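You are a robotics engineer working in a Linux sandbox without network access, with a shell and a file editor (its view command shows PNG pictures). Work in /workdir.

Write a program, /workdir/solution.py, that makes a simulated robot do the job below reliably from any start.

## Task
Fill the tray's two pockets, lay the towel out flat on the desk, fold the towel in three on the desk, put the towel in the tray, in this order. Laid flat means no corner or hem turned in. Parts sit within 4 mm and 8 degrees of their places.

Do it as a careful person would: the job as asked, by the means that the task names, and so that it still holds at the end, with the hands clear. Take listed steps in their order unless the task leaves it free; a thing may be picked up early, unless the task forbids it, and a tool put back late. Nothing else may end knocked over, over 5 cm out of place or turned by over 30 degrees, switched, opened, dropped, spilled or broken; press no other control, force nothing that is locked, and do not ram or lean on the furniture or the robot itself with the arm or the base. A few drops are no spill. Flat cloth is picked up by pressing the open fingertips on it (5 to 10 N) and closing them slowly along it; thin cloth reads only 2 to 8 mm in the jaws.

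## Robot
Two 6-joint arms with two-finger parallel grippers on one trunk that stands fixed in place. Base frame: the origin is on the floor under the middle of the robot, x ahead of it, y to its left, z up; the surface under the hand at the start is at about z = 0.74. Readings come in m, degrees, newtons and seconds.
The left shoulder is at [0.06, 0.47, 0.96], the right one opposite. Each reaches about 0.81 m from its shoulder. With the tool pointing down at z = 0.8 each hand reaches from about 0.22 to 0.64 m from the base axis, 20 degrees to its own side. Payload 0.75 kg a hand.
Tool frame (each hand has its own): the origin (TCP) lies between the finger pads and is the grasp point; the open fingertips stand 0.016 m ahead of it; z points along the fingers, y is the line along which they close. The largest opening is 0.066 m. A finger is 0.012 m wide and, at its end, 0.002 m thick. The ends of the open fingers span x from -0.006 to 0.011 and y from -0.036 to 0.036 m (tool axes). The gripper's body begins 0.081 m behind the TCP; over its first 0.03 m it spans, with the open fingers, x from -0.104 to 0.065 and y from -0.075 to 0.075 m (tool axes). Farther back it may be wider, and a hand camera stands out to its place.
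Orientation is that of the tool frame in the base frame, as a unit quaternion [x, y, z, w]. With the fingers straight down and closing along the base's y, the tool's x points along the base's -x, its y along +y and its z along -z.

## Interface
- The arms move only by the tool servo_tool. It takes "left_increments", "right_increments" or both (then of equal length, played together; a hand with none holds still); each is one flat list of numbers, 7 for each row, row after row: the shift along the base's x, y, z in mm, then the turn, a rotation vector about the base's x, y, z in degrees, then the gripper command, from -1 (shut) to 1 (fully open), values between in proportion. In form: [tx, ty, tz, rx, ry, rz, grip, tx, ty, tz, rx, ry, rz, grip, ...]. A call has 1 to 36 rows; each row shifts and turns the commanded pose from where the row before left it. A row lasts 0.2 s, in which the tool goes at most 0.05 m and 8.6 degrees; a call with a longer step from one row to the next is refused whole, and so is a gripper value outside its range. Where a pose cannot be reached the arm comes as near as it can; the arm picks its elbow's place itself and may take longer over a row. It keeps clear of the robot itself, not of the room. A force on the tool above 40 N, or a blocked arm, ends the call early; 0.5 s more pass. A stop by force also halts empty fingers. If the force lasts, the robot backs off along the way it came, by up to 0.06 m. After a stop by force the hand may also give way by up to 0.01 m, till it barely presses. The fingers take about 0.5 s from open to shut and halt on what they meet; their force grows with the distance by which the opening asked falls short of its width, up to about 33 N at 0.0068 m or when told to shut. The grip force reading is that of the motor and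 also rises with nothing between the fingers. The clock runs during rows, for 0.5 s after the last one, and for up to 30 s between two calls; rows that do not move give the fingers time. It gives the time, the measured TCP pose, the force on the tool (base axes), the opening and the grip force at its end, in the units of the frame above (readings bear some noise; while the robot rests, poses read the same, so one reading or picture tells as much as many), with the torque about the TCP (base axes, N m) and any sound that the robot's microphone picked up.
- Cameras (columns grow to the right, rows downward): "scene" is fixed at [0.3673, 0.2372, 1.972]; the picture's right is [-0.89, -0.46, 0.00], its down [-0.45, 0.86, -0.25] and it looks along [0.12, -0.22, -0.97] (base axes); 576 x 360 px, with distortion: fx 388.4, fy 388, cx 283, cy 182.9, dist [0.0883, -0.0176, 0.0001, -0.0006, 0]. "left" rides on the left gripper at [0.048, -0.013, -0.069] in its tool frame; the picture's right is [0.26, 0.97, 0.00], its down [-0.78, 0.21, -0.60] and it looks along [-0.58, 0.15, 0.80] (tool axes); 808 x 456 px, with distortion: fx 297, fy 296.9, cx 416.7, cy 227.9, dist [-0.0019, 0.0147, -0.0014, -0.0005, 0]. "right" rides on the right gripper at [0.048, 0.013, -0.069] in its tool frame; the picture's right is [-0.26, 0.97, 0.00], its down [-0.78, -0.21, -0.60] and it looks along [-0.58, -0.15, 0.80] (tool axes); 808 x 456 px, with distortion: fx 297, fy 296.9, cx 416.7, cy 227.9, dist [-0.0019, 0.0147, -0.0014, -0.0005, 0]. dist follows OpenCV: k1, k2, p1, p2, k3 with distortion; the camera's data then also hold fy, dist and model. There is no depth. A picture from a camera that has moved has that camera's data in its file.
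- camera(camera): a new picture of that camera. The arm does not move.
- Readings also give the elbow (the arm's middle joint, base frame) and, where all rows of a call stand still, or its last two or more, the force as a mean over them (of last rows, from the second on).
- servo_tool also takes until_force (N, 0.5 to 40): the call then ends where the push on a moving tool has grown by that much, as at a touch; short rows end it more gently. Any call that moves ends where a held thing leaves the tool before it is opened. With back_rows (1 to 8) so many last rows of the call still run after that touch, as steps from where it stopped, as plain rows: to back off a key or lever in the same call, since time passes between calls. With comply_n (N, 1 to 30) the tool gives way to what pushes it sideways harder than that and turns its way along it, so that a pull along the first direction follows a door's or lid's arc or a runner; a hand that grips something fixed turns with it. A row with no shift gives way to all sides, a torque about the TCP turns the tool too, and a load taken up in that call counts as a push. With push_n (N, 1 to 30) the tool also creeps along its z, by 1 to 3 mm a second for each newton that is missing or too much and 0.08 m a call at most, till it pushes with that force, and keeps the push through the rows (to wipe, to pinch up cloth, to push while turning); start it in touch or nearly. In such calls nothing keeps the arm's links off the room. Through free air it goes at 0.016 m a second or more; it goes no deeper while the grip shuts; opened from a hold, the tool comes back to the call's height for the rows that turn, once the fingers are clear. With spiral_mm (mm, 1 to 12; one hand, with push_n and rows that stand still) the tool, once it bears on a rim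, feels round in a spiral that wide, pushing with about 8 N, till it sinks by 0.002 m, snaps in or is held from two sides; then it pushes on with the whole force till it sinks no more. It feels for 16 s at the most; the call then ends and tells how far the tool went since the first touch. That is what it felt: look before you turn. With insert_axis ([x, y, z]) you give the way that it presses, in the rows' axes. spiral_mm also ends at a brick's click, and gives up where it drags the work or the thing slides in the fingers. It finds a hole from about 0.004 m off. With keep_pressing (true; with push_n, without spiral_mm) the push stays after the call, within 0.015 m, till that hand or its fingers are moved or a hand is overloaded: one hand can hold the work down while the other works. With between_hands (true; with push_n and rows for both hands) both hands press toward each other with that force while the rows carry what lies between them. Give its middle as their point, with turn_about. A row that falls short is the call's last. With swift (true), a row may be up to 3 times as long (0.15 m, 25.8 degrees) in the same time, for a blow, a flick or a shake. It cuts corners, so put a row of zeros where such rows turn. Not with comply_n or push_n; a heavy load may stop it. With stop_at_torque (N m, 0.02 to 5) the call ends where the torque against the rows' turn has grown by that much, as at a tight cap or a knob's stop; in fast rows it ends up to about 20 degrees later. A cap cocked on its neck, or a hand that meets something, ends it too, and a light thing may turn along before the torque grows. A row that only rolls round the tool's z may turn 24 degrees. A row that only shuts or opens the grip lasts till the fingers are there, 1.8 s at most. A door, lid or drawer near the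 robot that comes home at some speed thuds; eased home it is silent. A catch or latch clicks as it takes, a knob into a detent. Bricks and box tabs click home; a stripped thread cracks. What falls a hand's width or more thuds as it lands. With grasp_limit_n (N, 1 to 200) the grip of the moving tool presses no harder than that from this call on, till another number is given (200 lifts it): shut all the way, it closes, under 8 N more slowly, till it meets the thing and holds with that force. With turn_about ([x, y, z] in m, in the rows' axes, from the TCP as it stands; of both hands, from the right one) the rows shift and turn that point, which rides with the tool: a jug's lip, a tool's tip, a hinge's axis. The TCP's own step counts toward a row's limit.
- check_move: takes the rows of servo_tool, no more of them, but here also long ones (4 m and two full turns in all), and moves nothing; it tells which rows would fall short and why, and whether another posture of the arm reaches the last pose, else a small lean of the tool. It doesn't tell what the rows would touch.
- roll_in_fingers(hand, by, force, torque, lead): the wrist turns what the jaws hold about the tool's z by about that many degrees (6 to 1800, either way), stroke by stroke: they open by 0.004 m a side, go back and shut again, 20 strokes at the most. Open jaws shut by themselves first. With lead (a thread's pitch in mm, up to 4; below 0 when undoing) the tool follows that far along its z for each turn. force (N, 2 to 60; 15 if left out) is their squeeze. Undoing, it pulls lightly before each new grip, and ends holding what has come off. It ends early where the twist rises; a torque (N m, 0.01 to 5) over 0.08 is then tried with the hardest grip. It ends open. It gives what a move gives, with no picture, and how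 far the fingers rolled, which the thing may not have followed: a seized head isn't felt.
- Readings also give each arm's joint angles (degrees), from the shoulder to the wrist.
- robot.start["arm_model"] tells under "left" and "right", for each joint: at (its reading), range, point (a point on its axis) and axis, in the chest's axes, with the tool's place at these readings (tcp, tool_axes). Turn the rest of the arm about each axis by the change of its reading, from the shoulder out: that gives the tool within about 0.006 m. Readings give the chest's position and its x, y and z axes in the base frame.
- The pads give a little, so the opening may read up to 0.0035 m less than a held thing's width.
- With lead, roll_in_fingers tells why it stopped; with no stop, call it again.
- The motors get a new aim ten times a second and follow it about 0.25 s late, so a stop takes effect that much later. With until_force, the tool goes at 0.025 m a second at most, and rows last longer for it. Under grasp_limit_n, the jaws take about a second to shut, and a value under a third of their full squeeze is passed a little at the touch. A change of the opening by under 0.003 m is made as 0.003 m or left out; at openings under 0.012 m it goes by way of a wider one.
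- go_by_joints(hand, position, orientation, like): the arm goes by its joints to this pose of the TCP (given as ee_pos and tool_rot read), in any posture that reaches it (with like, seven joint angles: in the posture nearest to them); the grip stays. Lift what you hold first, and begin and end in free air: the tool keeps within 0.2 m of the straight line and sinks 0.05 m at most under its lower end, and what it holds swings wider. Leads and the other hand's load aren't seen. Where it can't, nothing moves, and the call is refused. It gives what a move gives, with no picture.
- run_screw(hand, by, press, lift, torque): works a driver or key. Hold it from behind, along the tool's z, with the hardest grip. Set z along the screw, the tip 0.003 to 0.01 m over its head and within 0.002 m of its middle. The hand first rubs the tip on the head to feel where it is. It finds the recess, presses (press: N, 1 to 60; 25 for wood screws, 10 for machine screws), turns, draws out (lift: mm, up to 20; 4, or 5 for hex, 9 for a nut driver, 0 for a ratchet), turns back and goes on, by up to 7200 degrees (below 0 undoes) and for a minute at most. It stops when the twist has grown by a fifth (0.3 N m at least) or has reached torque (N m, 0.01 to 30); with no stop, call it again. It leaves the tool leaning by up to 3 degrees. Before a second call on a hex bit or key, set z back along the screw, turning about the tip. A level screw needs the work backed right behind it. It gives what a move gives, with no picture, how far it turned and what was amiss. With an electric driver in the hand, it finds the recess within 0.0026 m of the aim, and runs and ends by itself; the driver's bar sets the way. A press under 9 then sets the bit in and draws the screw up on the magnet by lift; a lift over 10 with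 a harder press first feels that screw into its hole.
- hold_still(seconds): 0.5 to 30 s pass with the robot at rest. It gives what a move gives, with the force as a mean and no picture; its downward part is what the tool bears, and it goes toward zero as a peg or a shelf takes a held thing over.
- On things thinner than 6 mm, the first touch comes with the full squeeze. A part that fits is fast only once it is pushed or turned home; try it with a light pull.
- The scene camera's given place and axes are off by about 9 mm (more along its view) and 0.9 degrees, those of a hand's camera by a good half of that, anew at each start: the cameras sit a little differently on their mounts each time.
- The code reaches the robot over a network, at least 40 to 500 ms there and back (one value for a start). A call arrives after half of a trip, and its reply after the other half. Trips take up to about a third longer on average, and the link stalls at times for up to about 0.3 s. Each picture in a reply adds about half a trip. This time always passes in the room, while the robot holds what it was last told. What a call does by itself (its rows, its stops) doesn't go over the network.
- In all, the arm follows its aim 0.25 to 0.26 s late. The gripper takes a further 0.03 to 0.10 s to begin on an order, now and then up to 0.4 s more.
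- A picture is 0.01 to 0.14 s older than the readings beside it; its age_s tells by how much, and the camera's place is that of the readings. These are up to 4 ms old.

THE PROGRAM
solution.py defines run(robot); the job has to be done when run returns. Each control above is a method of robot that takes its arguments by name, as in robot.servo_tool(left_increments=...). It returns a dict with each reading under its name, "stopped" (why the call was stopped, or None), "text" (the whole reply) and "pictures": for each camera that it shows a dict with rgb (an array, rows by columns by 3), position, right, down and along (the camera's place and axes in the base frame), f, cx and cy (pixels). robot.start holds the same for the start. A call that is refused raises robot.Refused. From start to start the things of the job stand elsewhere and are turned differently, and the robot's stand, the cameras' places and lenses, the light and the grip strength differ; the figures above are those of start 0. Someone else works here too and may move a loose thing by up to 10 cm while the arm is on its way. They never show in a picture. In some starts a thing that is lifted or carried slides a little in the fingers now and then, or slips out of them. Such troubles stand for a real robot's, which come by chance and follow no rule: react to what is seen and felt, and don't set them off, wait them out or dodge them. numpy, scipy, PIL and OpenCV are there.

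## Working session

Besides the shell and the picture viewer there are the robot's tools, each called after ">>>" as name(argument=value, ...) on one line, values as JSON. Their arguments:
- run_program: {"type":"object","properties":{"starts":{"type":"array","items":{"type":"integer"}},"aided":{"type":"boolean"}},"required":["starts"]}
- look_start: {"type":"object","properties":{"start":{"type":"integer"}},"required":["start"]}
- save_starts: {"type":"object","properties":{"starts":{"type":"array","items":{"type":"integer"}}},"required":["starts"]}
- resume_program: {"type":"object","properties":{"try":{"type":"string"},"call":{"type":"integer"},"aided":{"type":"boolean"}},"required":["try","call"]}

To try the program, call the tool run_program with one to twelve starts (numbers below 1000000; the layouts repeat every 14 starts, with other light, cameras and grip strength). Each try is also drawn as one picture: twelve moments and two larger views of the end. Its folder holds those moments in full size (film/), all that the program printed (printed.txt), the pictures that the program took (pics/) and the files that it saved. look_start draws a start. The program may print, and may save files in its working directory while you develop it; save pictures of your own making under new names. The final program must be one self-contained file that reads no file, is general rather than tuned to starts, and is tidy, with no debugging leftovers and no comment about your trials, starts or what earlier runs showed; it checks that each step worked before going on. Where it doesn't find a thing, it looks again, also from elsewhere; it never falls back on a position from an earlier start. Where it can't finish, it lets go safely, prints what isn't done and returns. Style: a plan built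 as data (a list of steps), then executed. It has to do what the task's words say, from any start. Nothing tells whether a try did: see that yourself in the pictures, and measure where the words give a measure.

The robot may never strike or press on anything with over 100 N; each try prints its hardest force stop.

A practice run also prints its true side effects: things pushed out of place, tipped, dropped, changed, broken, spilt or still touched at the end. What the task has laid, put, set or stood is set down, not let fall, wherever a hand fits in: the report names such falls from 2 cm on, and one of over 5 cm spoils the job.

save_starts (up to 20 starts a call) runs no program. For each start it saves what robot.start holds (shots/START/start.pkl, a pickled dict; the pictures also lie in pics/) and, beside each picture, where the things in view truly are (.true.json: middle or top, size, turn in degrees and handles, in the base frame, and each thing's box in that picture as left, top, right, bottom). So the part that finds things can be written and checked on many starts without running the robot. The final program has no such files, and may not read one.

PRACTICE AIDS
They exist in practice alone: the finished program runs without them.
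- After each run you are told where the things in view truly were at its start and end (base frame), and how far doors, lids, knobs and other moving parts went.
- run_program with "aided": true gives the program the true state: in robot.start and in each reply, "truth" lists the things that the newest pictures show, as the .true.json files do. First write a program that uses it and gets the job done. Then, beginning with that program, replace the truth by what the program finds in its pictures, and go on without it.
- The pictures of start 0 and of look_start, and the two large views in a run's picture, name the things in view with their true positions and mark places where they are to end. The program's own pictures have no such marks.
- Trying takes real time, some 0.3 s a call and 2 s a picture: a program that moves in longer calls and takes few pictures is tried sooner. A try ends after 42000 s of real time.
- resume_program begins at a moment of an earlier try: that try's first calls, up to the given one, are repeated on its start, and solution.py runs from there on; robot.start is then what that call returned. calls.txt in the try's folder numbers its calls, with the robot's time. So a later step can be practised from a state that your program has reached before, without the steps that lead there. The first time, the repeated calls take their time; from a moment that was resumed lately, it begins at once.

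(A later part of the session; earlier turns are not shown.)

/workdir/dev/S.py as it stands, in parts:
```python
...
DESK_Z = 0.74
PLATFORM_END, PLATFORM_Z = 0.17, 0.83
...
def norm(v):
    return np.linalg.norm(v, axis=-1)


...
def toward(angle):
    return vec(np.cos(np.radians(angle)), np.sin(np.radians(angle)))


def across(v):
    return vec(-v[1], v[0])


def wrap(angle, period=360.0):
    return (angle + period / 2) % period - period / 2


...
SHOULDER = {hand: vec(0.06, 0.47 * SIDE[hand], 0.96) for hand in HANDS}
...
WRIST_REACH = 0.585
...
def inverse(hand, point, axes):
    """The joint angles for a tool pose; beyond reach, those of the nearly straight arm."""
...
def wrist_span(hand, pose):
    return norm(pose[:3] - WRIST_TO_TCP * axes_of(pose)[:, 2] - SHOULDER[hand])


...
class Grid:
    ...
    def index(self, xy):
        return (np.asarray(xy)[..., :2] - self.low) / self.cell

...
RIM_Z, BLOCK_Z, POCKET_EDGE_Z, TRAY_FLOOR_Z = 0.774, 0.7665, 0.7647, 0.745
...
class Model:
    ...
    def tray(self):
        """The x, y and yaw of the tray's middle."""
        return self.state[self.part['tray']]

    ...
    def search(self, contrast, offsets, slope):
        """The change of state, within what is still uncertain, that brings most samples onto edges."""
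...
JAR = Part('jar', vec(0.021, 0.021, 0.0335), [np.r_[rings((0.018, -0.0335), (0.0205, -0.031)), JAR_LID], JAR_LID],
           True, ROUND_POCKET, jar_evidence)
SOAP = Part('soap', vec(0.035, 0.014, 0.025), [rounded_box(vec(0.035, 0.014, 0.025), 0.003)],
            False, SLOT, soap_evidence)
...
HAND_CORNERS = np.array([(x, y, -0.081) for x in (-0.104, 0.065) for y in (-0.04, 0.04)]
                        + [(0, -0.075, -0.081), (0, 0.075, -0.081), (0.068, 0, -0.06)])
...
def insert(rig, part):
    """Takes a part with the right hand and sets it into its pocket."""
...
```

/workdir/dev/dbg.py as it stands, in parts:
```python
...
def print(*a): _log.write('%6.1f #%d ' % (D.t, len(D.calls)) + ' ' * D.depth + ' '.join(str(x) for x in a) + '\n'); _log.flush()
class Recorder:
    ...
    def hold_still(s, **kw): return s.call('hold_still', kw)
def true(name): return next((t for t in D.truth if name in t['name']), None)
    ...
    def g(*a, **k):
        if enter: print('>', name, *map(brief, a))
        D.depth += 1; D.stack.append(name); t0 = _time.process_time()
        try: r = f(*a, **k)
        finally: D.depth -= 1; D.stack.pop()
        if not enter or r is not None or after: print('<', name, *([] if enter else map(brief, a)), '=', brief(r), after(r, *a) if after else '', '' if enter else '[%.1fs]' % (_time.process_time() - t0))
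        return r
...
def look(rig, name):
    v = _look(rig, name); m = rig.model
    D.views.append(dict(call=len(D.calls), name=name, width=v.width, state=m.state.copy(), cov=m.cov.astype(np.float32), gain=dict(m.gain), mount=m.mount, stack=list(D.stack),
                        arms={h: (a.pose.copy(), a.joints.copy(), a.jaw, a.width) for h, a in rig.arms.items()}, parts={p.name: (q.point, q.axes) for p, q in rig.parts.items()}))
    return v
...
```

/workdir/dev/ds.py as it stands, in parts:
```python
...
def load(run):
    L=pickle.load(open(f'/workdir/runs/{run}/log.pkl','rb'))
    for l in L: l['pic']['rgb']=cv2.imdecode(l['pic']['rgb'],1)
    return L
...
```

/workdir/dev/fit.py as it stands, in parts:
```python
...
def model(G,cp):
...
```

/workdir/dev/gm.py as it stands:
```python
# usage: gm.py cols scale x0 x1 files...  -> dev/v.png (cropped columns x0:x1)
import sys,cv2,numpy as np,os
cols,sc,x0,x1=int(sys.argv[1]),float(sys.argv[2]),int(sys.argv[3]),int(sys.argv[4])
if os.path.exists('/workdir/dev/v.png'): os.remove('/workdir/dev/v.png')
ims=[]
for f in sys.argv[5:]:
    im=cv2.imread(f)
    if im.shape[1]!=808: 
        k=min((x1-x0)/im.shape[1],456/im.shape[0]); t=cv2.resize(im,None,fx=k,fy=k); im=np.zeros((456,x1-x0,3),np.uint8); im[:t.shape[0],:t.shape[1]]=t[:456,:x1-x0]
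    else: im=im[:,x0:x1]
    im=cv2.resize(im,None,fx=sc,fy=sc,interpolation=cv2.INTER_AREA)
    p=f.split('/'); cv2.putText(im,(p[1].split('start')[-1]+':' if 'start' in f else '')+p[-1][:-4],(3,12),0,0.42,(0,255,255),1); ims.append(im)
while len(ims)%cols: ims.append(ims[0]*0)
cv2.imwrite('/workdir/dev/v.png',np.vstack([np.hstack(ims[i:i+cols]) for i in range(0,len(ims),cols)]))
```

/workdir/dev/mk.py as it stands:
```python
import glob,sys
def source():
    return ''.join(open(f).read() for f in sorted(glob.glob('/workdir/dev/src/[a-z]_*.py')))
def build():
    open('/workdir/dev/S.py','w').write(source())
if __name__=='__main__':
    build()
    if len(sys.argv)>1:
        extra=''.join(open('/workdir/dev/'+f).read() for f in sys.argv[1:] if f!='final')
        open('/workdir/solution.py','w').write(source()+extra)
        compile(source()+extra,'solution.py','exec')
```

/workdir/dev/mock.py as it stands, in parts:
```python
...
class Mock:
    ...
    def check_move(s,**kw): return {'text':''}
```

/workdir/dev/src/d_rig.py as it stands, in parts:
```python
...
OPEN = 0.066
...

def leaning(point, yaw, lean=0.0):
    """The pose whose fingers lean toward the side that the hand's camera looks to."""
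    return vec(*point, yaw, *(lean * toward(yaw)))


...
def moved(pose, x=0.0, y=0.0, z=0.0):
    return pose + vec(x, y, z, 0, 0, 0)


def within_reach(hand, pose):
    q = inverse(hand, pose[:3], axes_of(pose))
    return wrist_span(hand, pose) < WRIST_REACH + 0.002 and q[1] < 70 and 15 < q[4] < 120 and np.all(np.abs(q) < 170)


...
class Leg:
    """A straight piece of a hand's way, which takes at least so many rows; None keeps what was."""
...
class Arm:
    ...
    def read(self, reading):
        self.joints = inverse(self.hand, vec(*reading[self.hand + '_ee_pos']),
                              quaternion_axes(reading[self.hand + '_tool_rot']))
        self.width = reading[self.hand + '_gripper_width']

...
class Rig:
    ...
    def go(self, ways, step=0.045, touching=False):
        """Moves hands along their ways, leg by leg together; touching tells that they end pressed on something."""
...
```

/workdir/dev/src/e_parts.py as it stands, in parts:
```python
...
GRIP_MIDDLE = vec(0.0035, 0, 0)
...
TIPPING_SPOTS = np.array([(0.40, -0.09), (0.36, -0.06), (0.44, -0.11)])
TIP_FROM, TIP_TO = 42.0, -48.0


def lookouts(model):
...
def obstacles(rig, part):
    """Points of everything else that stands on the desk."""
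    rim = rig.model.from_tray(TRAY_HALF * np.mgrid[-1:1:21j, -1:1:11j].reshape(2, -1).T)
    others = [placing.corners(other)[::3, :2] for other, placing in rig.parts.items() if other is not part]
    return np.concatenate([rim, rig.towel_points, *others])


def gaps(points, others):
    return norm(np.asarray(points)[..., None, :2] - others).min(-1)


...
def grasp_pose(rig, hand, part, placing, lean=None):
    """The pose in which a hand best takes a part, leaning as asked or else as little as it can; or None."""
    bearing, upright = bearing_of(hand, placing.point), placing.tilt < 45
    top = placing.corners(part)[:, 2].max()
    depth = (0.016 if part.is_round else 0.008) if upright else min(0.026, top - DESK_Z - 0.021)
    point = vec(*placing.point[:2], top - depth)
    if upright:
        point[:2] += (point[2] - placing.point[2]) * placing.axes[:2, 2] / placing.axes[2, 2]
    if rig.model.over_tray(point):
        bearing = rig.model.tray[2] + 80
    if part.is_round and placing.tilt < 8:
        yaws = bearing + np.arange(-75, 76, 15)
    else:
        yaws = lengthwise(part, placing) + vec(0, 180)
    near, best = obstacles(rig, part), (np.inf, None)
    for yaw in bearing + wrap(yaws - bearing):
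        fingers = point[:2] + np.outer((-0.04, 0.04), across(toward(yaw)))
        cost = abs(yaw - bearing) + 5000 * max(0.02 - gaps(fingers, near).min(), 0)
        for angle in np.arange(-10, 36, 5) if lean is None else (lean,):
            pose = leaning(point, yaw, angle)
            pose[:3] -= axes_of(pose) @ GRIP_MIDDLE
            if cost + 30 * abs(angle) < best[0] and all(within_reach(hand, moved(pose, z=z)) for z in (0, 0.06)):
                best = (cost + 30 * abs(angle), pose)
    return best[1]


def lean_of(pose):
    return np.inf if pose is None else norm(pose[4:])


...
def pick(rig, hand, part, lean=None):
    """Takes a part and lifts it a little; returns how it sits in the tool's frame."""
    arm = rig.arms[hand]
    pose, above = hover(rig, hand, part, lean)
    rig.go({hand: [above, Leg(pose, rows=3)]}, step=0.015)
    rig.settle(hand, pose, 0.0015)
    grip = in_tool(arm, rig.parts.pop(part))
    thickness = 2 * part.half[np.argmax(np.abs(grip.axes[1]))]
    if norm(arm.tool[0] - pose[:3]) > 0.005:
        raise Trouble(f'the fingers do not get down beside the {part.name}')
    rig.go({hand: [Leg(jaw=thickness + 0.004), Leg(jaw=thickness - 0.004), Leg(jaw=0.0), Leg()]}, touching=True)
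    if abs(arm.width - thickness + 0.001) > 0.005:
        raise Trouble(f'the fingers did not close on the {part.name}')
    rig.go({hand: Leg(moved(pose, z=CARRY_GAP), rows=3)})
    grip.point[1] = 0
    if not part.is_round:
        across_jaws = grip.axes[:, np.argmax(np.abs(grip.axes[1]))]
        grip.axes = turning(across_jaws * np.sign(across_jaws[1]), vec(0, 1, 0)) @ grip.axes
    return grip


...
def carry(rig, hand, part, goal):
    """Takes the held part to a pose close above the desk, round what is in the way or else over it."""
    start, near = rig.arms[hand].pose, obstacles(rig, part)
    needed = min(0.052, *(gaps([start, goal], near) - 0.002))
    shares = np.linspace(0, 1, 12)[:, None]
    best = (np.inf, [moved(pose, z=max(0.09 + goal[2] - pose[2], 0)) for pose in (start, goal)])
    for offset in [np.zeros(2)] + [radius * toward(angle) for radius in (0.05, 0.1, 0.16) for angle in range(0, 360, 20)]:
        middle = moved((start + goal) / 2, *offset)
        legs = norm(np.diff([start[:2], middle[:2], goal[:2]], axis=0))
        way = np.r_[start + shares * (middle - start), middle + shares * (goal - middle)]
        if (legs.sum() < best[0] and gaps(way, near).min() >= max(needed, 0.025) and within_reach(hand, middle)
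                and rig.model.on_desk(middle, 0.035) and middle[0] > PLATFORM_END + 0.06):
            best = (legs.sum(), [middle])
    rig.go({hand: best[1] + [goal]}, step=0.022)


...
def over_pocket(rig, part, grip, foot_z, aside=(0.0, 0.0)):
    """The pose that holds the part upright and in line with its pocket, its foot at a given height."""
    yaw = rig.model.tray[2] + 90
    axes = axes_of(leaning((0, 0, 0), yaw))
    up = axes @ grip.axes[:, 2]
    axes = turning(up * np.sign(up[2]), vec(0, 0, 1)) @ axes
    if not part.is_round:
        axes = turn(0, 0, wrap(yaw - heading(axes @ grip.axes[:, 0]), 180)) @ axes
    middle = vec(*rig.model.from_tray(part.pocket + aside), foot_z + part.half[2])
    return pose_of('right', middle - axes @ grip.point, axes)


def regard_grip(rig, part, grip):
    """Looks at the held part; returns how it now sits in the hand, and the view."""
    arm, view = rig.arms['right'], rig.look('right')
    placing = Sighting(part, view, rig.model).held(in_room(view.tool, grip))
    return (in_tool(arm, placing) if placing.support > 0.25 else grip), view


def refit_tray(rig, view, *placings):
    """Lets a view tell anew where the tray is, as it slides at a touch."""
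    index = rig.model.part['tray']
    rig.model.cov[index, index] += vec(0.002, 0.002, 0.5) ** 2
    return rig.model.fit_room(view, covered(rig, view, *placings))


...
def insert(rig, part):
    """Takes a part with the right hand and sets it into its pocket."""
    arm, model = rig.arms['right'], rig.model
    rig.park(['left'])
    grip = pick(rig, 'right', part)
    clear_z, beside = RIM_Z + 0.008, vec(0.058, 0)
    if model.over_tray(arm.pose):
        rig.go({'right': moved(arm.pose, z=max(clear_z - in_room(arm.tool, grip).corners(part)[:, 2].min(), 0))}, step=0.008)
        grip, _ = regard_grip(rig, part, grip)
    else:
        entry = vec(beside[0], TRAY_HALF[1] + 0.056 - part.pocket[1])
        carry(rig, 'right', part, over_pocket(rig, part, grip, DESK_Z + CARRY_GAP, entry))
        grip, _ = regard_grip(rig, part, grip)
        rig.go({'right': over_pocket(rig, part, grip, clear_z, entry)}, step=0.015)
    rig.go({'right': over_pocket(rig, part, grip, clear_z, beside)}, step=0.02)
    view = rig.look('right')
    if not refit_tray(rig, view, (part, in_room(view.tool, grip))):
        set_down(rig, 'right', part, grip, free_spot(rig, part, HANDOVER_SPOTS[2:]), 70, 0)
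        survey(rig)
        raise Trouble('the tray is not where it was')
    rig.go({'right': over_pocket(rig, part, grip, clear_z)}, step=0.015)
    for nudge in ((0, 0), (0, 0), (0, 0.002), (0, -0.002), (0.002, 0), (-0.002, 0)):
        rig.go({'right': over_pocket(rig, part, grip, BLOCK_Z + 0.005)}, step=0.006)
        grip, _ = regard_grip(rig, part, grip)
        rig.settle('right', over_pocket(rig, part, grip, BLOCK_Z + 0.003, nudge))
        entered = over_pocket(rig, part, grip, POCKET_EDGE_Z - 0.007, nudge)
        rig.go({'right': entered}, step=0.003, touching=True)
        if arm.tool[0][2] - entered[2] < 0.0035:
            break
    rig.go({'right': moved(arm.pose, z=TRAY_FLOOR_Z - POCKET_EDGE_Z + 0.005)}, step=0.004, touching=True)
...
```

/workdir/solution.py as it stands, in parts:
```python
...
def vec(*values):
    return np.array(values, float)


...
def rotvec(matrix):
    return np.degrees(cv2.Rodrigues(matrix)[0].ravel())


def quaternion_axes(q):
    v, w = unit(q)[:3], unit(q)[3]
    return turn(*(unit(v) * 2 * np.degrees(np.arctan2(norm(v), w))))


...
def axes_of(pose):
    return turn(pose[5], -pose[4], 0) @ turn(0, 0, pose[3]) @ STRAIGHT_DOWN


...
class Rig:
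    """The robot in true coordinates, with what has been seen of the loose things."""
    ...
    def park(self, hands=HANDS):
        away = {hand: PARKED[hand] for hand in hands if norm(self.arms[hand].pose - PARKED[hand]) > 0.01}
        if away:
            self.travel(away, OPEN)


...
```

```bash
cd /workdir; cut -c1-260 runs/011_start20/log.txt; echo; cut -c1-260 runs/011_start21/log.txt | head -40
```

```text
   0.0 #0 > survey 
  22.9 #17 < survey = None tray [ 0.453 -0.335  0.006] desk [ 0.208  0.804 -0.484  0.506] TRUE ([0.445, -0.335, 0.757], -90.0) 
  22.9 #17 > bring  jar
  22.9 #17  > find  jar
  26.9 #19   < sight  jar scene = None TRUE [374. 338. 773.] tilt 0 yaw -149.0 [1.0s]
  30.8 #21   < sight  jar left = P([381.4 340.3 773.5] tilt 0.0 yaw 0.0 sup 0.94) TRUE [374. 338. 773.] tilt 0 yaw -149.0 [0.6s]
  34.3 #22  > pick  left jar
  36.3 #24   < sight  jar left = P([350.4 328.5 773.5] tilt 0.0 yaw 0.0 sup 0.93) TRUE [322. 316. 774.] tilt 0 yaw -139.0 [1.0s]
  39.0 #26   < sight  jar left = P([328.7 319.9 773.5] tilt 0.0 yaw 0.0 sup 0.95) TRUE [322. 316. 774.] tilt 0 yaw -139.0 [0.8s]
  41.1 #28   < sight  jar left = P([328.2 319.  773.5] tilt 0.0 yaw 0.0 sup 0.98) TRUE [322. 316. 774.] tilt 0 yaw -139.0 [0.7s]
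  43.6 #29   settle 0 [-0.8  0.3  1.1] [-1.1  0.2  0.1]
  46.2 #31  < pick = P([ 2.7  0.  18.6] tilt 0.2 yaw 149.5 sup 0.00)  
  46.2 #31  > set_down  left jar P([ 2.7  0.  18.6] tilt 0.2 yaw 149.5 sup 0.00) [0.3 0. ] -62.949 0.000
  54.3 #35 > insert  jar
  57.7 #36  > pick  right jar
  61.3 #38   < sight  jar right = P([299.9  -5.8 773.5] tilt 0.0 yaw 0.0 sup 0.95) TRUE [292.  -5. 774.] tilt 0 yaw -171.0 [0.7s]
  63.7 #39   settle 0 [-0.5 -1.2 -0.1] [-0.3  0.1 -0.4]
  66.5 #41  < pick = P([ 2.1  0.  17.4] tilt 0.4 yaw -117.6 sup 0.00)  
  69.1 #43  < regard_grip  jar P([ 2.1  0.  17.4] tilt 0.4 yaw -117.6 sup 0.00) = (P([-2.7  1.6 32.5] tilt 1.4 yaw -117.8 sup 0.00), right) room P([ 349.  -171.6  778.2] tilt 2.4 yaw 28.0 sup 0.00) est off [ 57.4 115.3] TRUE [ 341. -169.  776.] tilt 4 yaw -132
  72.6 #46  < refit_tray  right (jar, P([ 348.4 -286.2  819.2] tilt 0.4 yaw 28.4 sup 0.00)) = True tray [ 0.452 -0.338 -0.808] desk [ 0.209  0.804 -0.484  0.506] TRUE ([0.445, -0.335, 0.757], -90.0) [0.1s]
  75.2 #49  < regard_grip  jar P([-2.7  1.6 32.5] tilt 1.4 yaw -117.8 sup 0.00) = (P([-3.8  1.3 34.5] tilt 2.3 yaw -117.9 sup 0.00), right) room P([ 291.3 -286.5  803.1] tilt 3.5 yaw 27.2 sup 0.00) est off [-0.5  1.4] TRUE [ 283. -286.  803.] tilt 4 yaw -133.0
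  77.6 #51  settle 2 [ 0.  -0.2  0.6] [0.4 0.2 0.4]
  83.0 #56  < sight  jar right = P([ 290.5 -286.9  779.8] tilt 0.4 yaw 89.2 sup 0.47) TRUE [ 283. -287.  779.] tilt 0 yaw -131.0 pocket off [-0.  0.] [3.9s]
  83.0 #56 > bring  soap
  83.0 #56  > find  soap
  90.6 #58   < sight  soap scene = P([359.  403.8 765. ] tilt 0.0 yaw 5.4 sup 0.86) TRUE [351. 402. 765.] tilt 0 yaw 5.0 [0.3s]
  90.6 #58  > pick  left soap
  93.2 #60   < sight  soap left = P([357.2 403.7 765. ] tilt 0.0 yaw -175.3 sup 0.97) TRUE [351. 402. 765.] tilt 0 yaw 5.0 [0.6s]
  98.2 #64   settle 3 [-0.5  1.2  0.4] [ 0.2 -0.2 -0.1]
 101.1 #66  < pick = P([ 3.   0.  17.4] tilt 0.3 yaw 0.0 sup 0.00)  
 101.1 #66  > set_down  left soap P([ 3.   0.  17.4] tilt 0.3 yaw 0.0 sup 0.00) [0.3 0. ] -117.051 0.000
 110.0 #70 > insert  soap
 114.4 #71  > pick  right soap
 118.0 #73   < sight  soap right = P([302.8  -2.1 765. ] tilt 0.0 yaw 62.7 sup 0.97) TRUE [295.  -2. 765.] tilt 0 yaw -117.0 [0.7s]
 123.1 #77   settle 3 [-0.2  0.2 -0.8] [ 0.1 -0.  -0. ]
 126.3 #79  < pick = P([ 3.6  0.  16.2] tilt 0.1 yaw 180.0 sup 0.00)  
 128.9 #81  < regard_grip  soap P([ 3.6  0.  16.2] tilt 0.1 yaw 180.0 sup 0.00) = (P([ 2.4  0.5 15.3] tilt 0.6 yaw 179.9 sup 0.00), right) room P([ 351.7 -178.6  786.9] tilt 1.5 yaw 89.3 sup 0.00) est off [ 58.4 196.2] TRUE [ 343. -178.  787.] tilt 1 yaw -91.0
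 132.7 #84  < refit_tray  right (soap, P([ 348.  -370.2  813.9] tilt 0.9 yaw 89.8 sup 0.00)) = True tray [ 0.452 -0.335 -0.039] desk [ 0.209  0.804 -0.484  0.506] TRUE ([0.444, -0.335, 0.757], -90.0) [0.1s]
 135.2 #87  < regard_grip  soap P([ 2.4  0.5 15.3] tilt 0.6 yaw 179.9 sup 0.00) = (P([ 2.6  0.5 14.9] tilt 0.5 yaw 179.9 sup 0.00), right) room P([ 290.3 -372.9  796.2] tilt 0.1 yaw 89.9 sup 0.00) est off [-0.7  0.4] TRUE [ 282. -373.  796.] tilt 0 yaw -90.0 p
 139.5 #91  settle 4 [-0.5 -0.5 -0.2] [-0.5 -0.   0. ]
 145.8 #96  < sight  soap right = P([ 291.6 -372.4  771.4] tilt 0.3 yaw 90.0 sup 0.98) TRUE [ 284. -372.  770.] tilt 0 yaw -90.0 pocket off [1. 1.] [0.6s]
 145.8 #96 Done.

   0.0 #0 > survey 
  22.8 #17 < survey = None tray [ 0.391 -0.344  0.043] desk [ 0.16   0.742 -0.493  0.496] TRUE ([0.395, -0.335, 0.757], -90.0) 
  22.8 #17 > bring  jar
  22.8 #17  > find  jar
  26.8 #19   < sight  jar scene = P([222.9 279.  773.5] tilt 0.0 yaw 0.0 sup 0.78) TRUE [226. 287. 773.] tilt 0 yaw -133.0 [0.9s]
  26.8 #19  > pick  left jar
  30.3 #21   < sight  jar left = P([222.  280.1 773.5] tilt 0.0 yaw 0.0 sup 0.82) TRUE [226. 287. 773.] tilt 0 yaw -133.0 [0.7s]
  32.5 #22   SHORT arm can: row 4 (row 4: the arm would meet the robot's body; short by 0.014 m and 0.0 degrees) | right_ee_pos: [0.2663, -0.4693, 1.0805] | right_tool_rot: [0.008, 0.994, -0.016, -0.107]
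  33.2 #23   SHORT arm can: row 1 (row 1: the arm would meet the robot's body; short by 0.028 m and 0.0 degrees) | right_ee_pos: [0.2663, -0.4693, 1.0806] | right_tool_rot: [0.008, 0.994, -0.016, -0.107]
  34.0 #24   SHORT arm can: row 1 (row 1: the arm would meet the robot's body; short by 0.028 m and 0.0 degrees) | right_ee_pos: [0.2664, -0.4693, 1.0807] | right_tool_rot: [0.008, 0.994, -0.016, -0.107]
  34.8 #25   SHORT arm can: row 1 (row 1: the arm would meet the robot's body; short by 0.027 m and 0.0 degrees) | right_ee_pos: [0.2664, -0.4693, 1.0807] | right_tool_rot: [0.008, 0.994, -0.016, -0.107]
  35.5 #26   SHORT arm can: row 1 (row 1: the arm would meet the robot's body; short by 0.029 m and 0.0 degrees) | right_ee_pos: [0.2665, -0.4694, 1.0808] | right_tool_rot: [0.009, 0.994, -0.015, -0.107]
  35.5 #26   settle 4 [-0.4  1.4 28.2] [-0.1 -0.   0.2]
  35.5 #26 Could not bring the jar to the right hand: the fingers do not get down beside the jar.
  35.5 #26 > free_hands 
  36.3 #27  SHORT arm can: row 1 (row 1: the arm would meet the robot's body; short by 0.028 m and 0.0 degrees) | right_ee_pos: [0.2665, -0.4694, 1.0808] | right_tool_rot: [0.009, 0.994, -0.015, -0.107]
  37.3 #28 > bring  jar
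  37.3 #28  > find  jar
  39.8 #30   < sight  jar scene = P([222.5 279.  773.5] tilt 0.0 yaw 0.0 sup 0.77) TRUE [226. 287. 773.] tilt 0 yaw -133.0 [1.0s]
  39.8 #30  > pick  left jar
  43.5 #32   < sight  jar left = P([222.2 279.7 773.5] tilt 0.0 yaw 0.0 sup 0.81) TRUE [226. 287. 773.] tilt 0 yaw -133.0 [0.7s]
  45.7 #33   SHORT arm can: row 4 (row 4: the arm would meet the robot's body; short by 0.01 m and 0.0 degrees) | right_ee_pos: [0.2634, -0.4724, 1.0804] | right_tool_rot: [0.015, 0.995, -0.007, -0.099] | 
  46.5 #34   SHORT arm can: row 1 (row 1: the arm would meet the robot's body; short by 0.023 m and 1.0 degrees) | right_ee_pos: [0.2633, -0.4724, 1.0803] | right_tool_rot: [0.015, 0.995, -0.007, -0.099]
  47.2 #35   SHORT arm can: row 1 (row 1: the arm would meet the robot's body; short by 0.02 m and 1.0 degrees) | right_ee_pos: [0.2633, -0.4724, 1.0803] | right_tool_rot: [0.015, 0.995, -0.007, -0.099] | 
  48.0 #36   SHORT arm can: row 1 (row 1: the arm would meet the robot's body; short by 0.022 m and 0.0 degrees) | right_ee_pos: [0.2633, -0.4724, 1.0803] | right_tool_rot: [0.015, 0.995, -0.007, -0.099]
  48.8 #37   SHORT arm can: row 1 (row 1: the arm would meet the robot's body; short by 0.022 m and 0.0 degrees) | right_ee_pos: [0.2632, -0.4724, 1.0803] | right_tool_rot: [0.015, 0.995, -0.007, -0.099]
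  48.8 #37   settle 4 [ 0.2  2.1 22.2] [-0.4  0.1 -0. ]
  48.8 #37 Could not bring the jar to the right hand: the fingers do not get down beside the jar.
  48.8 #37 > free_hands 
  49.5 #38  SHORT arm can: row 1 (row 1: the arm would meet the robot's body; short by 0.024 m and 0.0 degrees) | right_ee_pos: [0.2632, -0.4724, 1.0803] | right_tool_rot: [0.015, 0.995, -0.006, -0.099]
  50.5 #39 > bring  jar
  50.5 #39  > find  jar
  53.0 #41   < sight  jar scene = P([223.  279.  773.5] tilt 0.0 yaw 0.0 sup 0.76) TRUE [226. 287. 773.] tilt 0 yaw -133.0 [0.8s]
  53.0 #41  > pick  left jar
  56.6 #43   < sight  jar left = P([222.6 279.7 773.5] tilt 0.0 yaw 0.0 sup 0.83) TRUE [226. 287. 773.] tilt 0 yaw -133.0 [0.6s]
  58.5 #44   SHORT arm can: row 3 (row 3: the arm would meet the robot's body; short by 0.004 m and 0.0 degrees) | right_ee_pos: [0.262, -0.474, 1.0785] | right_tool_rot: [0.011, 0.994, -0.008, -0.107] | r
  59.2 #45   SHORT arm can: row 1 (row 1: the arm would meet the robot's body; short by 0.031 m and 1.0 degrees) | right_ee_pos: [0.262, -0.474, 1.0785] | right_tool_rot: [0.011, 0.994, -0.008, -0.107] | r
  60.0 #46   SHORT arm can: row 1 (row 1: the arm would meet the robot's body; short by 0.031 m and 1.0 degrees) | right_ee_pos: [0.262, -0.474, 1.0784] | right_tool_rot: [0.011, 0.994, -0.008, -0.107] | r
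  60.8 #47   SHORT arm can: row 1 (row 1: the arm would meet the robot's body; short by 0.029 m and 1.0 degrees) | right_ee_pos: [0.262, -0.474, 1.0784] | right_tool_rot: [0.011, 0.994, -0.008, -0.107] | r
  61.5 #48   SHORT arm can: row 1 (row 1: the arm would meet the robot's body; short by 0.031 m and 1.0 degrees) | right_ee_pos: [0.262, -0.4741, 1.0784] | right_tool_rot: [0.011, 0.994, -0.008, -0.108] | 
```

```bash
cd /workdir
cat > dev/x1.py <<'EOF'
import re
def run(robot):
    rig = Rig(robot); rig.park(); out = []
    r = robot.hold_still(seconds=0.5)
    p0, R0 = vec(*r['left_ee_pos']), quaternion_axes(r['left_tool_rot'])
    for y in (0.0, 0.2, 0.33, 0.47):
      for x in (0.19, 0.22, 0.25, 0.28):
        for yaw in (-120, -90, -60, -30, 0, 30, 60, 90):
            for lean in ((0, 0), (-15, 0), (15, -15)):
                R = axes_of(vec(0, 0, 0, yaw, *lean)); p = vec(x + 0.05, y, 0.97)
                rows = [*(1000 * (p - p0)), *rotvec(R @ R0.T), 1, -50, 0, 0, 0, 0, 0, 1, 0, 0, -220, 0, 0, 0, 1]
                try: t = robot.check_move(left_increments=[float(v) for v in rows])['text']
                except Exception as e: t = 'EXC ' + str(e)
                out.append((x, y, yaw, lean, t))
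    pickle.dump(out, open('chk.pkl', 'wb'))
EOF
python3 dev/mk.py dbg.py x1.py
```

```text
(no output)
```

>>> run_program(starts=[21], aided=true)

```text
start 21: the program ran to its end; ended at 26 s after 386 calls; force stops 0; side effects: none; picture: runs/012_start21/film.png
truly, at the start (base frame, m): bath salts jar middle [0.226, 0.287, 0.773], turned -133.0 degrees; wrapped soap middle [0.308, 0.324, 0.765], turned -34.0 degrees; towel middle [0.487, 0.305, 0.76], its own corners [[0.51, 0.372, 0.743], [0.387, 0.316, 0.743], [0.574, 0.177, 0.743], [0.484, 0.396, 0.76]], 29% lying open; desk top [0.449, 0.01, 0.74], turned -90.0 degrees; tray top [0.428, -0.335, 0.745], turned -90.0 degrees; gift tray middle [0.395, -0.335, 0.757], turned -90.0 degrees
truly, at the end (base frame, m): bath salts jar middle [0.226, 0.287, 0.773], turned -133.0 degrees; wrapped soap middle [0.308, 0.324, 0.765], turned -34.0 degrees; towel middle [0.487, 0.305, 0.76], its own corners [[0.51, 0.372, 0.743], [0.387, 0.316, 0.743], [0.574, 0.177, 0.743], [0.484, 0.396, 0.76]], 29% lying open; desk top [0.449, 0.01, 0.74], turned -90.0 degrees; tray top [0.428, -0.335, 0.745], turned -90.0 degrees; gift tray middle [0.395, -0.335, 0.757], turned -90.0 degrees
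```

```bash
cd /workdir && cat runs/012_start21/log.txt | tail -5; python3 - <<'EOF'
import pickle,re,collections
o=pickle.load(open('runs/012_start21/chk.pkl','rb'))
for i in (0,5,200,300): print(o[i])
T=collections.defaultdict(dict)
for x,y,yaw,lean,t in o:
    m=re.search(r'row 3: ([^;]*); short by ([\d.]+) m',t)
    v='   .' if not m else '%3d%s'%(round(1000*float(m.group(2))), 'b' if 'body' in m.group(1) else 'r')
    T[(lean,y,x)][yaw]=v
for k in sorted(T): print(k,' '.join(T[k].values()))
EOF
```

```text
(0.19, 0.0, -120, (0, 0), "left hand would fall short: row 3 (row 3: the arm would meet the robot's body; short by 0.095 m and 0.0 degrees; no clear posture reaches the last pose from here)")
(0.19, 0.0, -90, (15, -15), "left hand would fall short: row 3 (row 3: the arm would meet the robot's body; short by 0.104 m and 0.0 degrees; no clear posture reaches the last pose from here)")
(0.19, 0.33, -60, (15, -15), "left hand would fall short: row 3 (row 3: the arm would meet the robot's body; short by 0.103 m and 0.0 degrees; no clear posture reaches the last pose from here)")
(0.19, 0.47, 0, (0, 0), "left hand would fall short: row 3 (row 3: the arm would meet the robot's body; short by 0.093 m and 0.0 degrees; no clear posture reaches the last pose from here; it does with the tool turned by [0.0, 30.0, 0.0] degrees about the base axes)")
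((-15, 0), 0.0, 0.19)  88b  85b  89b  91b  91b  91b  87b  85b
((-15, 0), 0.0, 0.22)  43b  57b  62b    .    .    .  61b  53b
((-15, 0), 0.0, 0.25)    .    .    .    .    .    .    .    .
((-15, 0), 0.0, 0.28)    .    .    .    .    .    .    .    .
((-15, 0), 0.2, 0.19)  88b  85b  90b  94b  31b  94b  90b  85b
((-15, 0), 0.2, 0.22)  43b  57b  49b    .    .    .  51b  55b
((-15, 0), 0.2, 0.25)    .    .    .    .    .    .    .    .
((-15, 0), 0.2, 0.28)    .    .    .    .    .    .    .    .
((-15, 0), 0.33, 0.19)  88b  85b  88b  93b  92b  93b  90b  85b
((-15, 0), 0.33, 0.22)  43b  59b  49b    .    .    .  51b  56b
((-15, 0), 0.33, 0.25)    .    .    .    .    .    .    .    .
((-15, 0), 0.33, 0.28)    .    .    .    .    .    .    .    .
((-15, 0), 0.47, 0.19) 154b 155b 149b 139b  60b 146b 158b 152b
((-15, 0), 0.47, 0.22)  43b  59b  49b    .    .    .  51b  56b
((-15, 0), 0.47, 0.25)    .    .    .    .    .    .    .    .
((-15, 0), 0.47, 0.28)    .    .    .    .    .    .    .    .
((0, 0), 0.0, 0.19)  95b  96b  95b  95b  76b  95b  95b  95b
((0, 0), 0.0, 0.22)  70b  77b  77b  52b   8b  51b  76b  76b
((0, 0), 0.0, 0.25)    .   6b    .    .    .    .    .   4b
((0, 0), 0.0, 0.28)    .    .    .    .    .    .    .    .
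((0, 0), 0.2, 0.19)  95b  95b  97b  99b  68b  98b  97b  95b
((0, 0), 0.2, 0.22)  70b  77b  74b  48b  11b  48b  74b  76b
((0, 0), 0.2, 0.25)    .   6b   4b    .    .    .    .   4b
((0, 0), 0.2, 0.28)    .    .    .    .    .    .    .    .
((0, 0), 0.33, 0.19)  95b  95b  97b  99b  76b  99b  97b  95b
((0, 0), 0.33, 0.22)  70b  77b  74b  54b  12b  52b  74b  76b
((0, 0), 0.33, 0.25)    .   6b   4b    .    .    .    .   4b
((0, 0), 0.33, 0.28)    .    .    .    .    .    .    .    .
((0, 0), 0.47, 0.19) 158b 160b 154b 136b  93b 144b 162b 157b
((0, 0), 0.47, 0.22)  96b 105b  93b  75b  60b  80b 102b 103b
((0, 0), 0.47, 0.25)    .   6b   4b    .    .    .    .   4b
((0, 0), 0.47, 0.28)    .    .    .    .    .    .    .    .
((15, -15), 0.0, 0.19) 107b 104b 100b  95b  87b 107b 107b 164r
((15, -15), 0.0, 0.22)  85b  87b  84b  63b  26b  77b  88b  87b
((15, -15), 0.0, 0.25)  50b  48b  54b  29b  25b  18b  55b  41b
((15, -15), 0.0, 0.28)    .    .    .    .    .    .    .    .
((15, -15), 0.2, 0.19) 107b 104b 103b  98b  85b 110b 108b 104b
((15, -15), 0.2, 0.22)  85b  87b  83b  62b  28b  77b  88b  86b
((15, -15), 0.2, 0.25)  50b  50b  52b  31b  26b    .  52b  42b
((15, -15), 0.2, 0.28)    .   6r   7r    .    .    .    .    .
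((15, -15), 0.33, 0.19) 107b 104b 103b  97b  93b 115b 108b 103b
((15, -15), 0.33, 0.22)  85b  87b  83b  62b  50r  82b  88b  86b
((15, -15), 0.33, 0.25)  50b  48b  51b  50r  50r  42r  52b  41r
((15, -15), 0.33, 0.28)  29r  19r    .    .    .  29r  28r  28r
((15, -15), 0.47, 0.19) 168b 165b 168b 140b 142b 155b 168b 161b
((15, -15), 0.47, 0.22) 131b 133b 126b 108b 103b 120b 131b 131b
((15, -15), 0.47, 0.25)  87b  93b  71b  66b  69b    .  88b  96b
((15, -15), 0.47, 0.28)  66r  22r    .    .    .    .    .    .
```

```bash
cd /workdir && python3 - <<'EOF'
import pickle,re,collections,json,sys
sys.path.insert(0,'dev')
from S import *
for s in range(14):
    T=json.load(open(f'shots/{s}/pics/000_scene.true.json'))['things']; g=lambda n: next((t for t in T if n in t['name']),{})
    print(s,'jar',g('jar').get('centre'),'soap',g('soap').get('centre'),g('soap').get('yaw'),'desk',g('desk')['top'][:2],'A',g('towel')['own_corners'][2][:2])
o=pickle.load(open('runs/012_start21/chk.pkl','rb'))
def pts(jaw):
    P=[np.linspace((a,s*(jaw/2+0.003),0.016),(b,s*(jaw/2+0.04),-0.075),30) for a,b in ((-0.006,-0.02),(0.011,0.025)) for s in (-1,1)]
    return np.concatenate(P+[HAND_CORNERS,np.linspace((0.011,0,0.016),(0.045,0,-0.075),30)])
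P=pts(0.066)
E=[]
for x,y,yaw,lean,t in o:
    m=re.search(r'row 3: ([^;]*); short by ([\d.]+) m',t)
    if m and 'body' not in m.group(1): continue
    z=0.75+(float(m.group(2)) if m else 0); Q=vec(x,y,0)+P@axes_of(vec(0,0,0,yaw,*lean)).T
    lim=np.where(Q[:,0]<0.183,0.835,0); lim=np.where((Q[:,0]<0.175)&(norm(Q[:,:2]-(0.06,0.47))<0.13),0.96,lim)
    zz=max((lim-Q[:,2]).max(),0.75); E.append((round(1000*(zz-z)),x,y,yaw,lean))
print(sorted(E)[:25]); print(sorted(E)[-15:]); print(np.percentile([e[0] for e in E],[5,25,50,75,95]))
EOF
```

```text
0 jar [0.303, 0.163, 0.773] soap [0.385, 0.344, 0.765] -104.0 desk [0.549, -0.04] A [0.751, 0.171]
1 jar [0.286, 0.282, 0.773] soap [0.426, 0.446, 0.765] 98.0 desk [0.499, 0.01] A [0.636, 0.196]
2 jar [0.344, 0.301, 0.773] soap [0.343, 0.421, 0.765] -51.0 desk [0.499, 0.01] A [0.695, 0.299]
3 jar [0.403, 0.402, 0.773] soap [0.3, 0.389, 0.765] -1.0 desk [0.499, 0.01] A [0.645, 0.129]
4 jar [0.334, 0.278, 0.773] soap [0.284, 0.439, 0.765] 98.0 desk [0.499, 0.01] A [0.687, 0.297]
5 jar [0.365, 0.287, 0.773] soap [0.285, 0.41, 0.765] 167.0 desk [0.499, 0.01] A [0.709, 0.23]
6 jar [0.374, 0.338, 0.773] soap [0.351, 0.402, 0.765] 5.0 desk [0.499, 0.01] A [0.635, 0.191]
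7 jar [0.226, 0.287, 0.773] soap [0.308, 0.324, 0.765] -34.0 desk [0.449, 0.01] A [0.574, 0.177]
8 jar [0.268, 0.32, 0.773] soap [0.344, 0.433, 0.765] 58.0 desk [0.449, 0.01] A [0.596, 0.259]
9 jar [0.301, 0.316, 0.773] soap [0.394, 0.422, 0.765] 32.0 desk [0.499, 0.01] A [0.641, 0.15]
10 jar [0.319, 0.304, 0.773] soap [0.308, 0.41, 0.765] 52.0 desk [0.499, 0.01] A [0.699, 0.277]
11 jar [0.365, 0.293, 0.773] soap [0.313, 0.433, 0.765] -126.0 desk [0.499, 0.01] A [0.64, 0.188]
12 jar [0.39, 0.45, 0.773] soap [0.309, 0.41, 0.765] 48.0 desk [0.499, 0.01] A [0.595, 0.148]
13 jar [0.398, 0.288, 0.773] soap [0.344, 0.398, 0.765] 31.0 desk [0.549, -0.04] A [0.753, 0.139]
[(0, 0.25, 0.0, -120, (-15, 0)), (0, 0.25, 0.0, -90, (-15, 0)), (0, 0.25, 0.0, -60, (-15, 0)), (0, 0.25, 0.0, -30, (-15, 0)), (0, 0.25, 0.0, 0, (-15, 0)), (0, 0.25, 0.0, 30, (-15, 0)), (0, 0.25, 0.0, 60, (-15, 0)), (0, 0.25, 0.0, 90, (-15, 0)), (0, 0.25, 0.2, -120, (-15, 0)), (0, 0.25, 0.2, -90, (-15, 0)), (0, 0.25, 0.2, -60, (-15, 0)), (0, 0.25, 0.2, -30, (-15, 0)), (0, 0.25, 0.2, 0, (-15, 0)), (0, 0.25, 0.2, 30, (-15, 0)), (0, 0.25, 0.2, 60, (-15, 0)), (0, 0.25, 0.2, 90, (-15, 0)), (0, 0.25, 0.33, -120, (-15, 0)), (0, 0.25, 0.33, -90, (-15, 0)), (0, 0.25, 0.33, -60, (-15, 0)), (0, 0.25, 0.33, -30, (-15, 0)), (0, 0.25, 0.33, 0, (-15, 0)), (0, 0.25, 0.33, 30, (-15, 0)), (0, 0.25, 0.33, 60, (-15, 0)), (0, 0.25, 0.33, 90, (-15, 0)), (0, 0.25, 0.47, -120, (-15, 0))]
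[(112, 0.22, 0.47, -30, (-15, 0)), (112, 0.22, 0.47, 30, (-15, 0)), (116, 0.22, 0.33, -30, (15, -15)), (116, 0.22, 0.47, -120, (-15, 0)), (120, 0.19, 0.47, 0, (0, 0)), (124, 0.22, 0.47, 60, (-15, 0)), (126, 0.22, 0.47, -60, (-15, 0)), (129, 0.25, 0.47, -120, (0, 0)), (129, 0.25, 0.47, -30, (0, 0)), (129, 0.25, 0.47, 30, (0, 0)), (131, 0.25, 0.47, -60, (0, 0)), (134, 0.22, 0.47, 0, (-15, 0)), (135, 0.25, 0.47, 60, (0, 0)), (155, 0.25, 0.47, 30, (15, -15)), (159, 0.19, 0.47, 0, (-15, 0))]
[  0.    0.   14.   38.  104.4]
```

```bash
cd /workdir && python3 - <<'EOF'
p='dev/src/d_rig.py'; s=open(p).read()
s=s.replace('''def within_reach(hand, pose):
    q = inverse(hand, pose[:3], axes_of(pose))
    return wrist_span(hand, pose) < WRIST_REACH + 0.002 and q[1] < 70 and 15 < q[4] < 120 and np.all(np.abs(q) < 170)
''','''def is_clear(hand, pose, jaw):
    """Whether the hand keeps off the desk and off the robot's own platform and shoulder."""
    axes = axes_of(pose)
    body = pose[:3] + HAND_CORNERS @ axes.T
    fingers = [np.linspace((tip, side * (jaw / 2 + 0.003), 0.016), (root, side * (jaw / 2 + 0.04), -0.075), 12)
               for tip, root in ((-0.006, -0.02), (0.011, 0.03)) for side in (-1, 1)]
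    points = np.r_[body, pose[:3] + np.concatenate(fingers) @ axes.T]
    on_platform = (points[:, 0] < PLATFORM_END + 0.018) & (points[:, 2] < PLATFORM_Z + 0.008)
    on_shoulder = (norm(points[:, :2] - SHOULDER[hand][:2]) < 0.105) & (points[:, 2] < 0.94)
    return body[:, 2].min() > DESK_Z + 0.008 and not np.any(on_platform | on_shoulder)


def within_reach(hand, pose, jaw=OPEN):
    q = inverse(hand, pose[:3], axes_of(pose))
    return (wrist_span(hand, pose) < WRIST_REACH + 0.002 and q[1] < 70 and 15 < q[4] < 120 and np.all(np.abs(q) < 170)
            and is_clear(hand, pose, jaw))
''')
s=s.replace('''def leaning(point, yaw, lean=0.0):
    """The pose whose fingers lean toward the side that the hand's camera looks to."""
    return vec(*point, yaw, *(lean * toward(yaw)))
''','''def leaning(point, yaw, lean=0.0, roll=0.0):
    """The pose whose fingers lean toward the side that the hand's camera looks to, and roll along the jaws."""
    return vec(*point, yaw, *(lean * toward(yaw) + roll * toward(yaw + 90)))
''')
open(p,'w').write(s)
p='dev/src/e_parts.py'; s=open(p).read()
a=s.index("    near, best = obstacles(rig, part), (np.inf, None)\n    for yaw in bearing"); b=s.index("def lean_of")
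s=s[:a]+'''    near, choices = obstacles(rig, part), []
    for yaw in bearing + wrap(yaws - bearing):
        fingers = point[:2] + np.outer((-0.04, 0.04), across(toward(yaw)))
        cost = abs(yaw - bearing) + 5000 * max(0.02 - gaps(fingers, near).min(), 0)
        choices += [(cost + 30 * abs(angle) + 200 * abs(roll), yaw, angle, roll) for roll in (0, -8, 8, -16, 16)
                    for angle in (range(-20, 36, 5) if lean is None else (lean,))]
    for _, yaw, angle, roll in sorted(choices):
        pose = leaning(point, yaw, angle, roll)
        pose[:3] -= axes_of(pose) @ GRIP_MIDDLE
        if all(within_reach(hand, moved(pose, z=z), opening(part, placing)) for z in (0, 0.06)):
            return pose
    return None


def opening(part, placing):
    return 0.05 if part is SOAP and abs(placing.axes[2, 1]) < 0.7 else OPEN


'''+s[b:]
s=s.replace("    rig.go({hand: [above, Leg(pose, rows=3)]}, step=0.015)\n","    rig.go({hand: [Leg(above, opening(part, rig.parts[part])), Leg(pose, rows=3)]}, step=0.015)\n")
s=s.replace("    yaw = rig.model.tray[2] + 90\n    axes = axes_of(leaning((0, 0, 0), yaw))","    yaw = rig.model.tray[2] + SETTING_YAW[part]\n    axes = axes_of(leaning((0, 0, 0), yaw))")
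s=s.replace("TIP_FROM, TIP_TO = 42.0, -48.0\n","TIP_FROM, TIP_TO = 42.0, -48.0\nSETTING_YAW = {JAR: 55.0, SOAP: 90.0}\n")
s=s.replace("clear_z, beside = RIM_Z + 0.008, vec(0.058, 0)","clear_z, beside = RIM_Z + 0.018, 0.058 * toward(SETTING_YAW[part] - 90)")
s=s.replace('''    view = rig.look('right')
    if not refit_tray(''','''    grip, view = regard_grip(rig, part, grip)
    if not refit_tray(''')
s=s.replace("    rig.go({'right': over_pocket(rig, part, grip, clear_z)}, step=0.015)\n","    rig.go({'right': over_pocket(rig, part, grip, clear_z - 0.008)}, step=0.015)\n")
s=s.replace("within_reach(hand, middle)\n","within_reach(hand, middle, 0.04)\n")
open(p,'w').write(s)
EOF
python3 dev/mk.py dbg.py; python3 dev/gm.py 4 0.45 0 808 runs/008_start{1,2,3,4,6,7,8,9}/pics/01[01]_right.png runs/008_start{1,2,3,4,6,7,8,9}/pics/02[34]_right.png 2>&1 | tail -3; ls runs/008_start*/pics/*right.png | tr '\n' ' ' | sed 's/runs.008_start//g; s/.pics//g; s/_right.png//g'
```

```text
1/000 1/011 1/024 2/000 2/011 2/024 2/038 2/043 2/047 3/000 3/011 3/024 4/000 4/011 4/024 6/000 6/011 6/024 6/039 6/044 6/048 6/058 6/063 6/067 6/076 6/081 6/085 6/092 6/096 6/098 6/109 7/000 7/011 7/024 7/038 7/043 7/047 7/056 7/061 7/065 7/074 7/079 7/083 7/090 7/094 7/097 7/107 8/000 8/011 8/024 8/038 8/043 8/047 8/056 8/061 8/065 9/000 9/011 9/024 9/039 9/044 9/048 9/057 9/062 9/066 9/075 9/080 9/084 9/091 9/095 9/098 9/108 
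```

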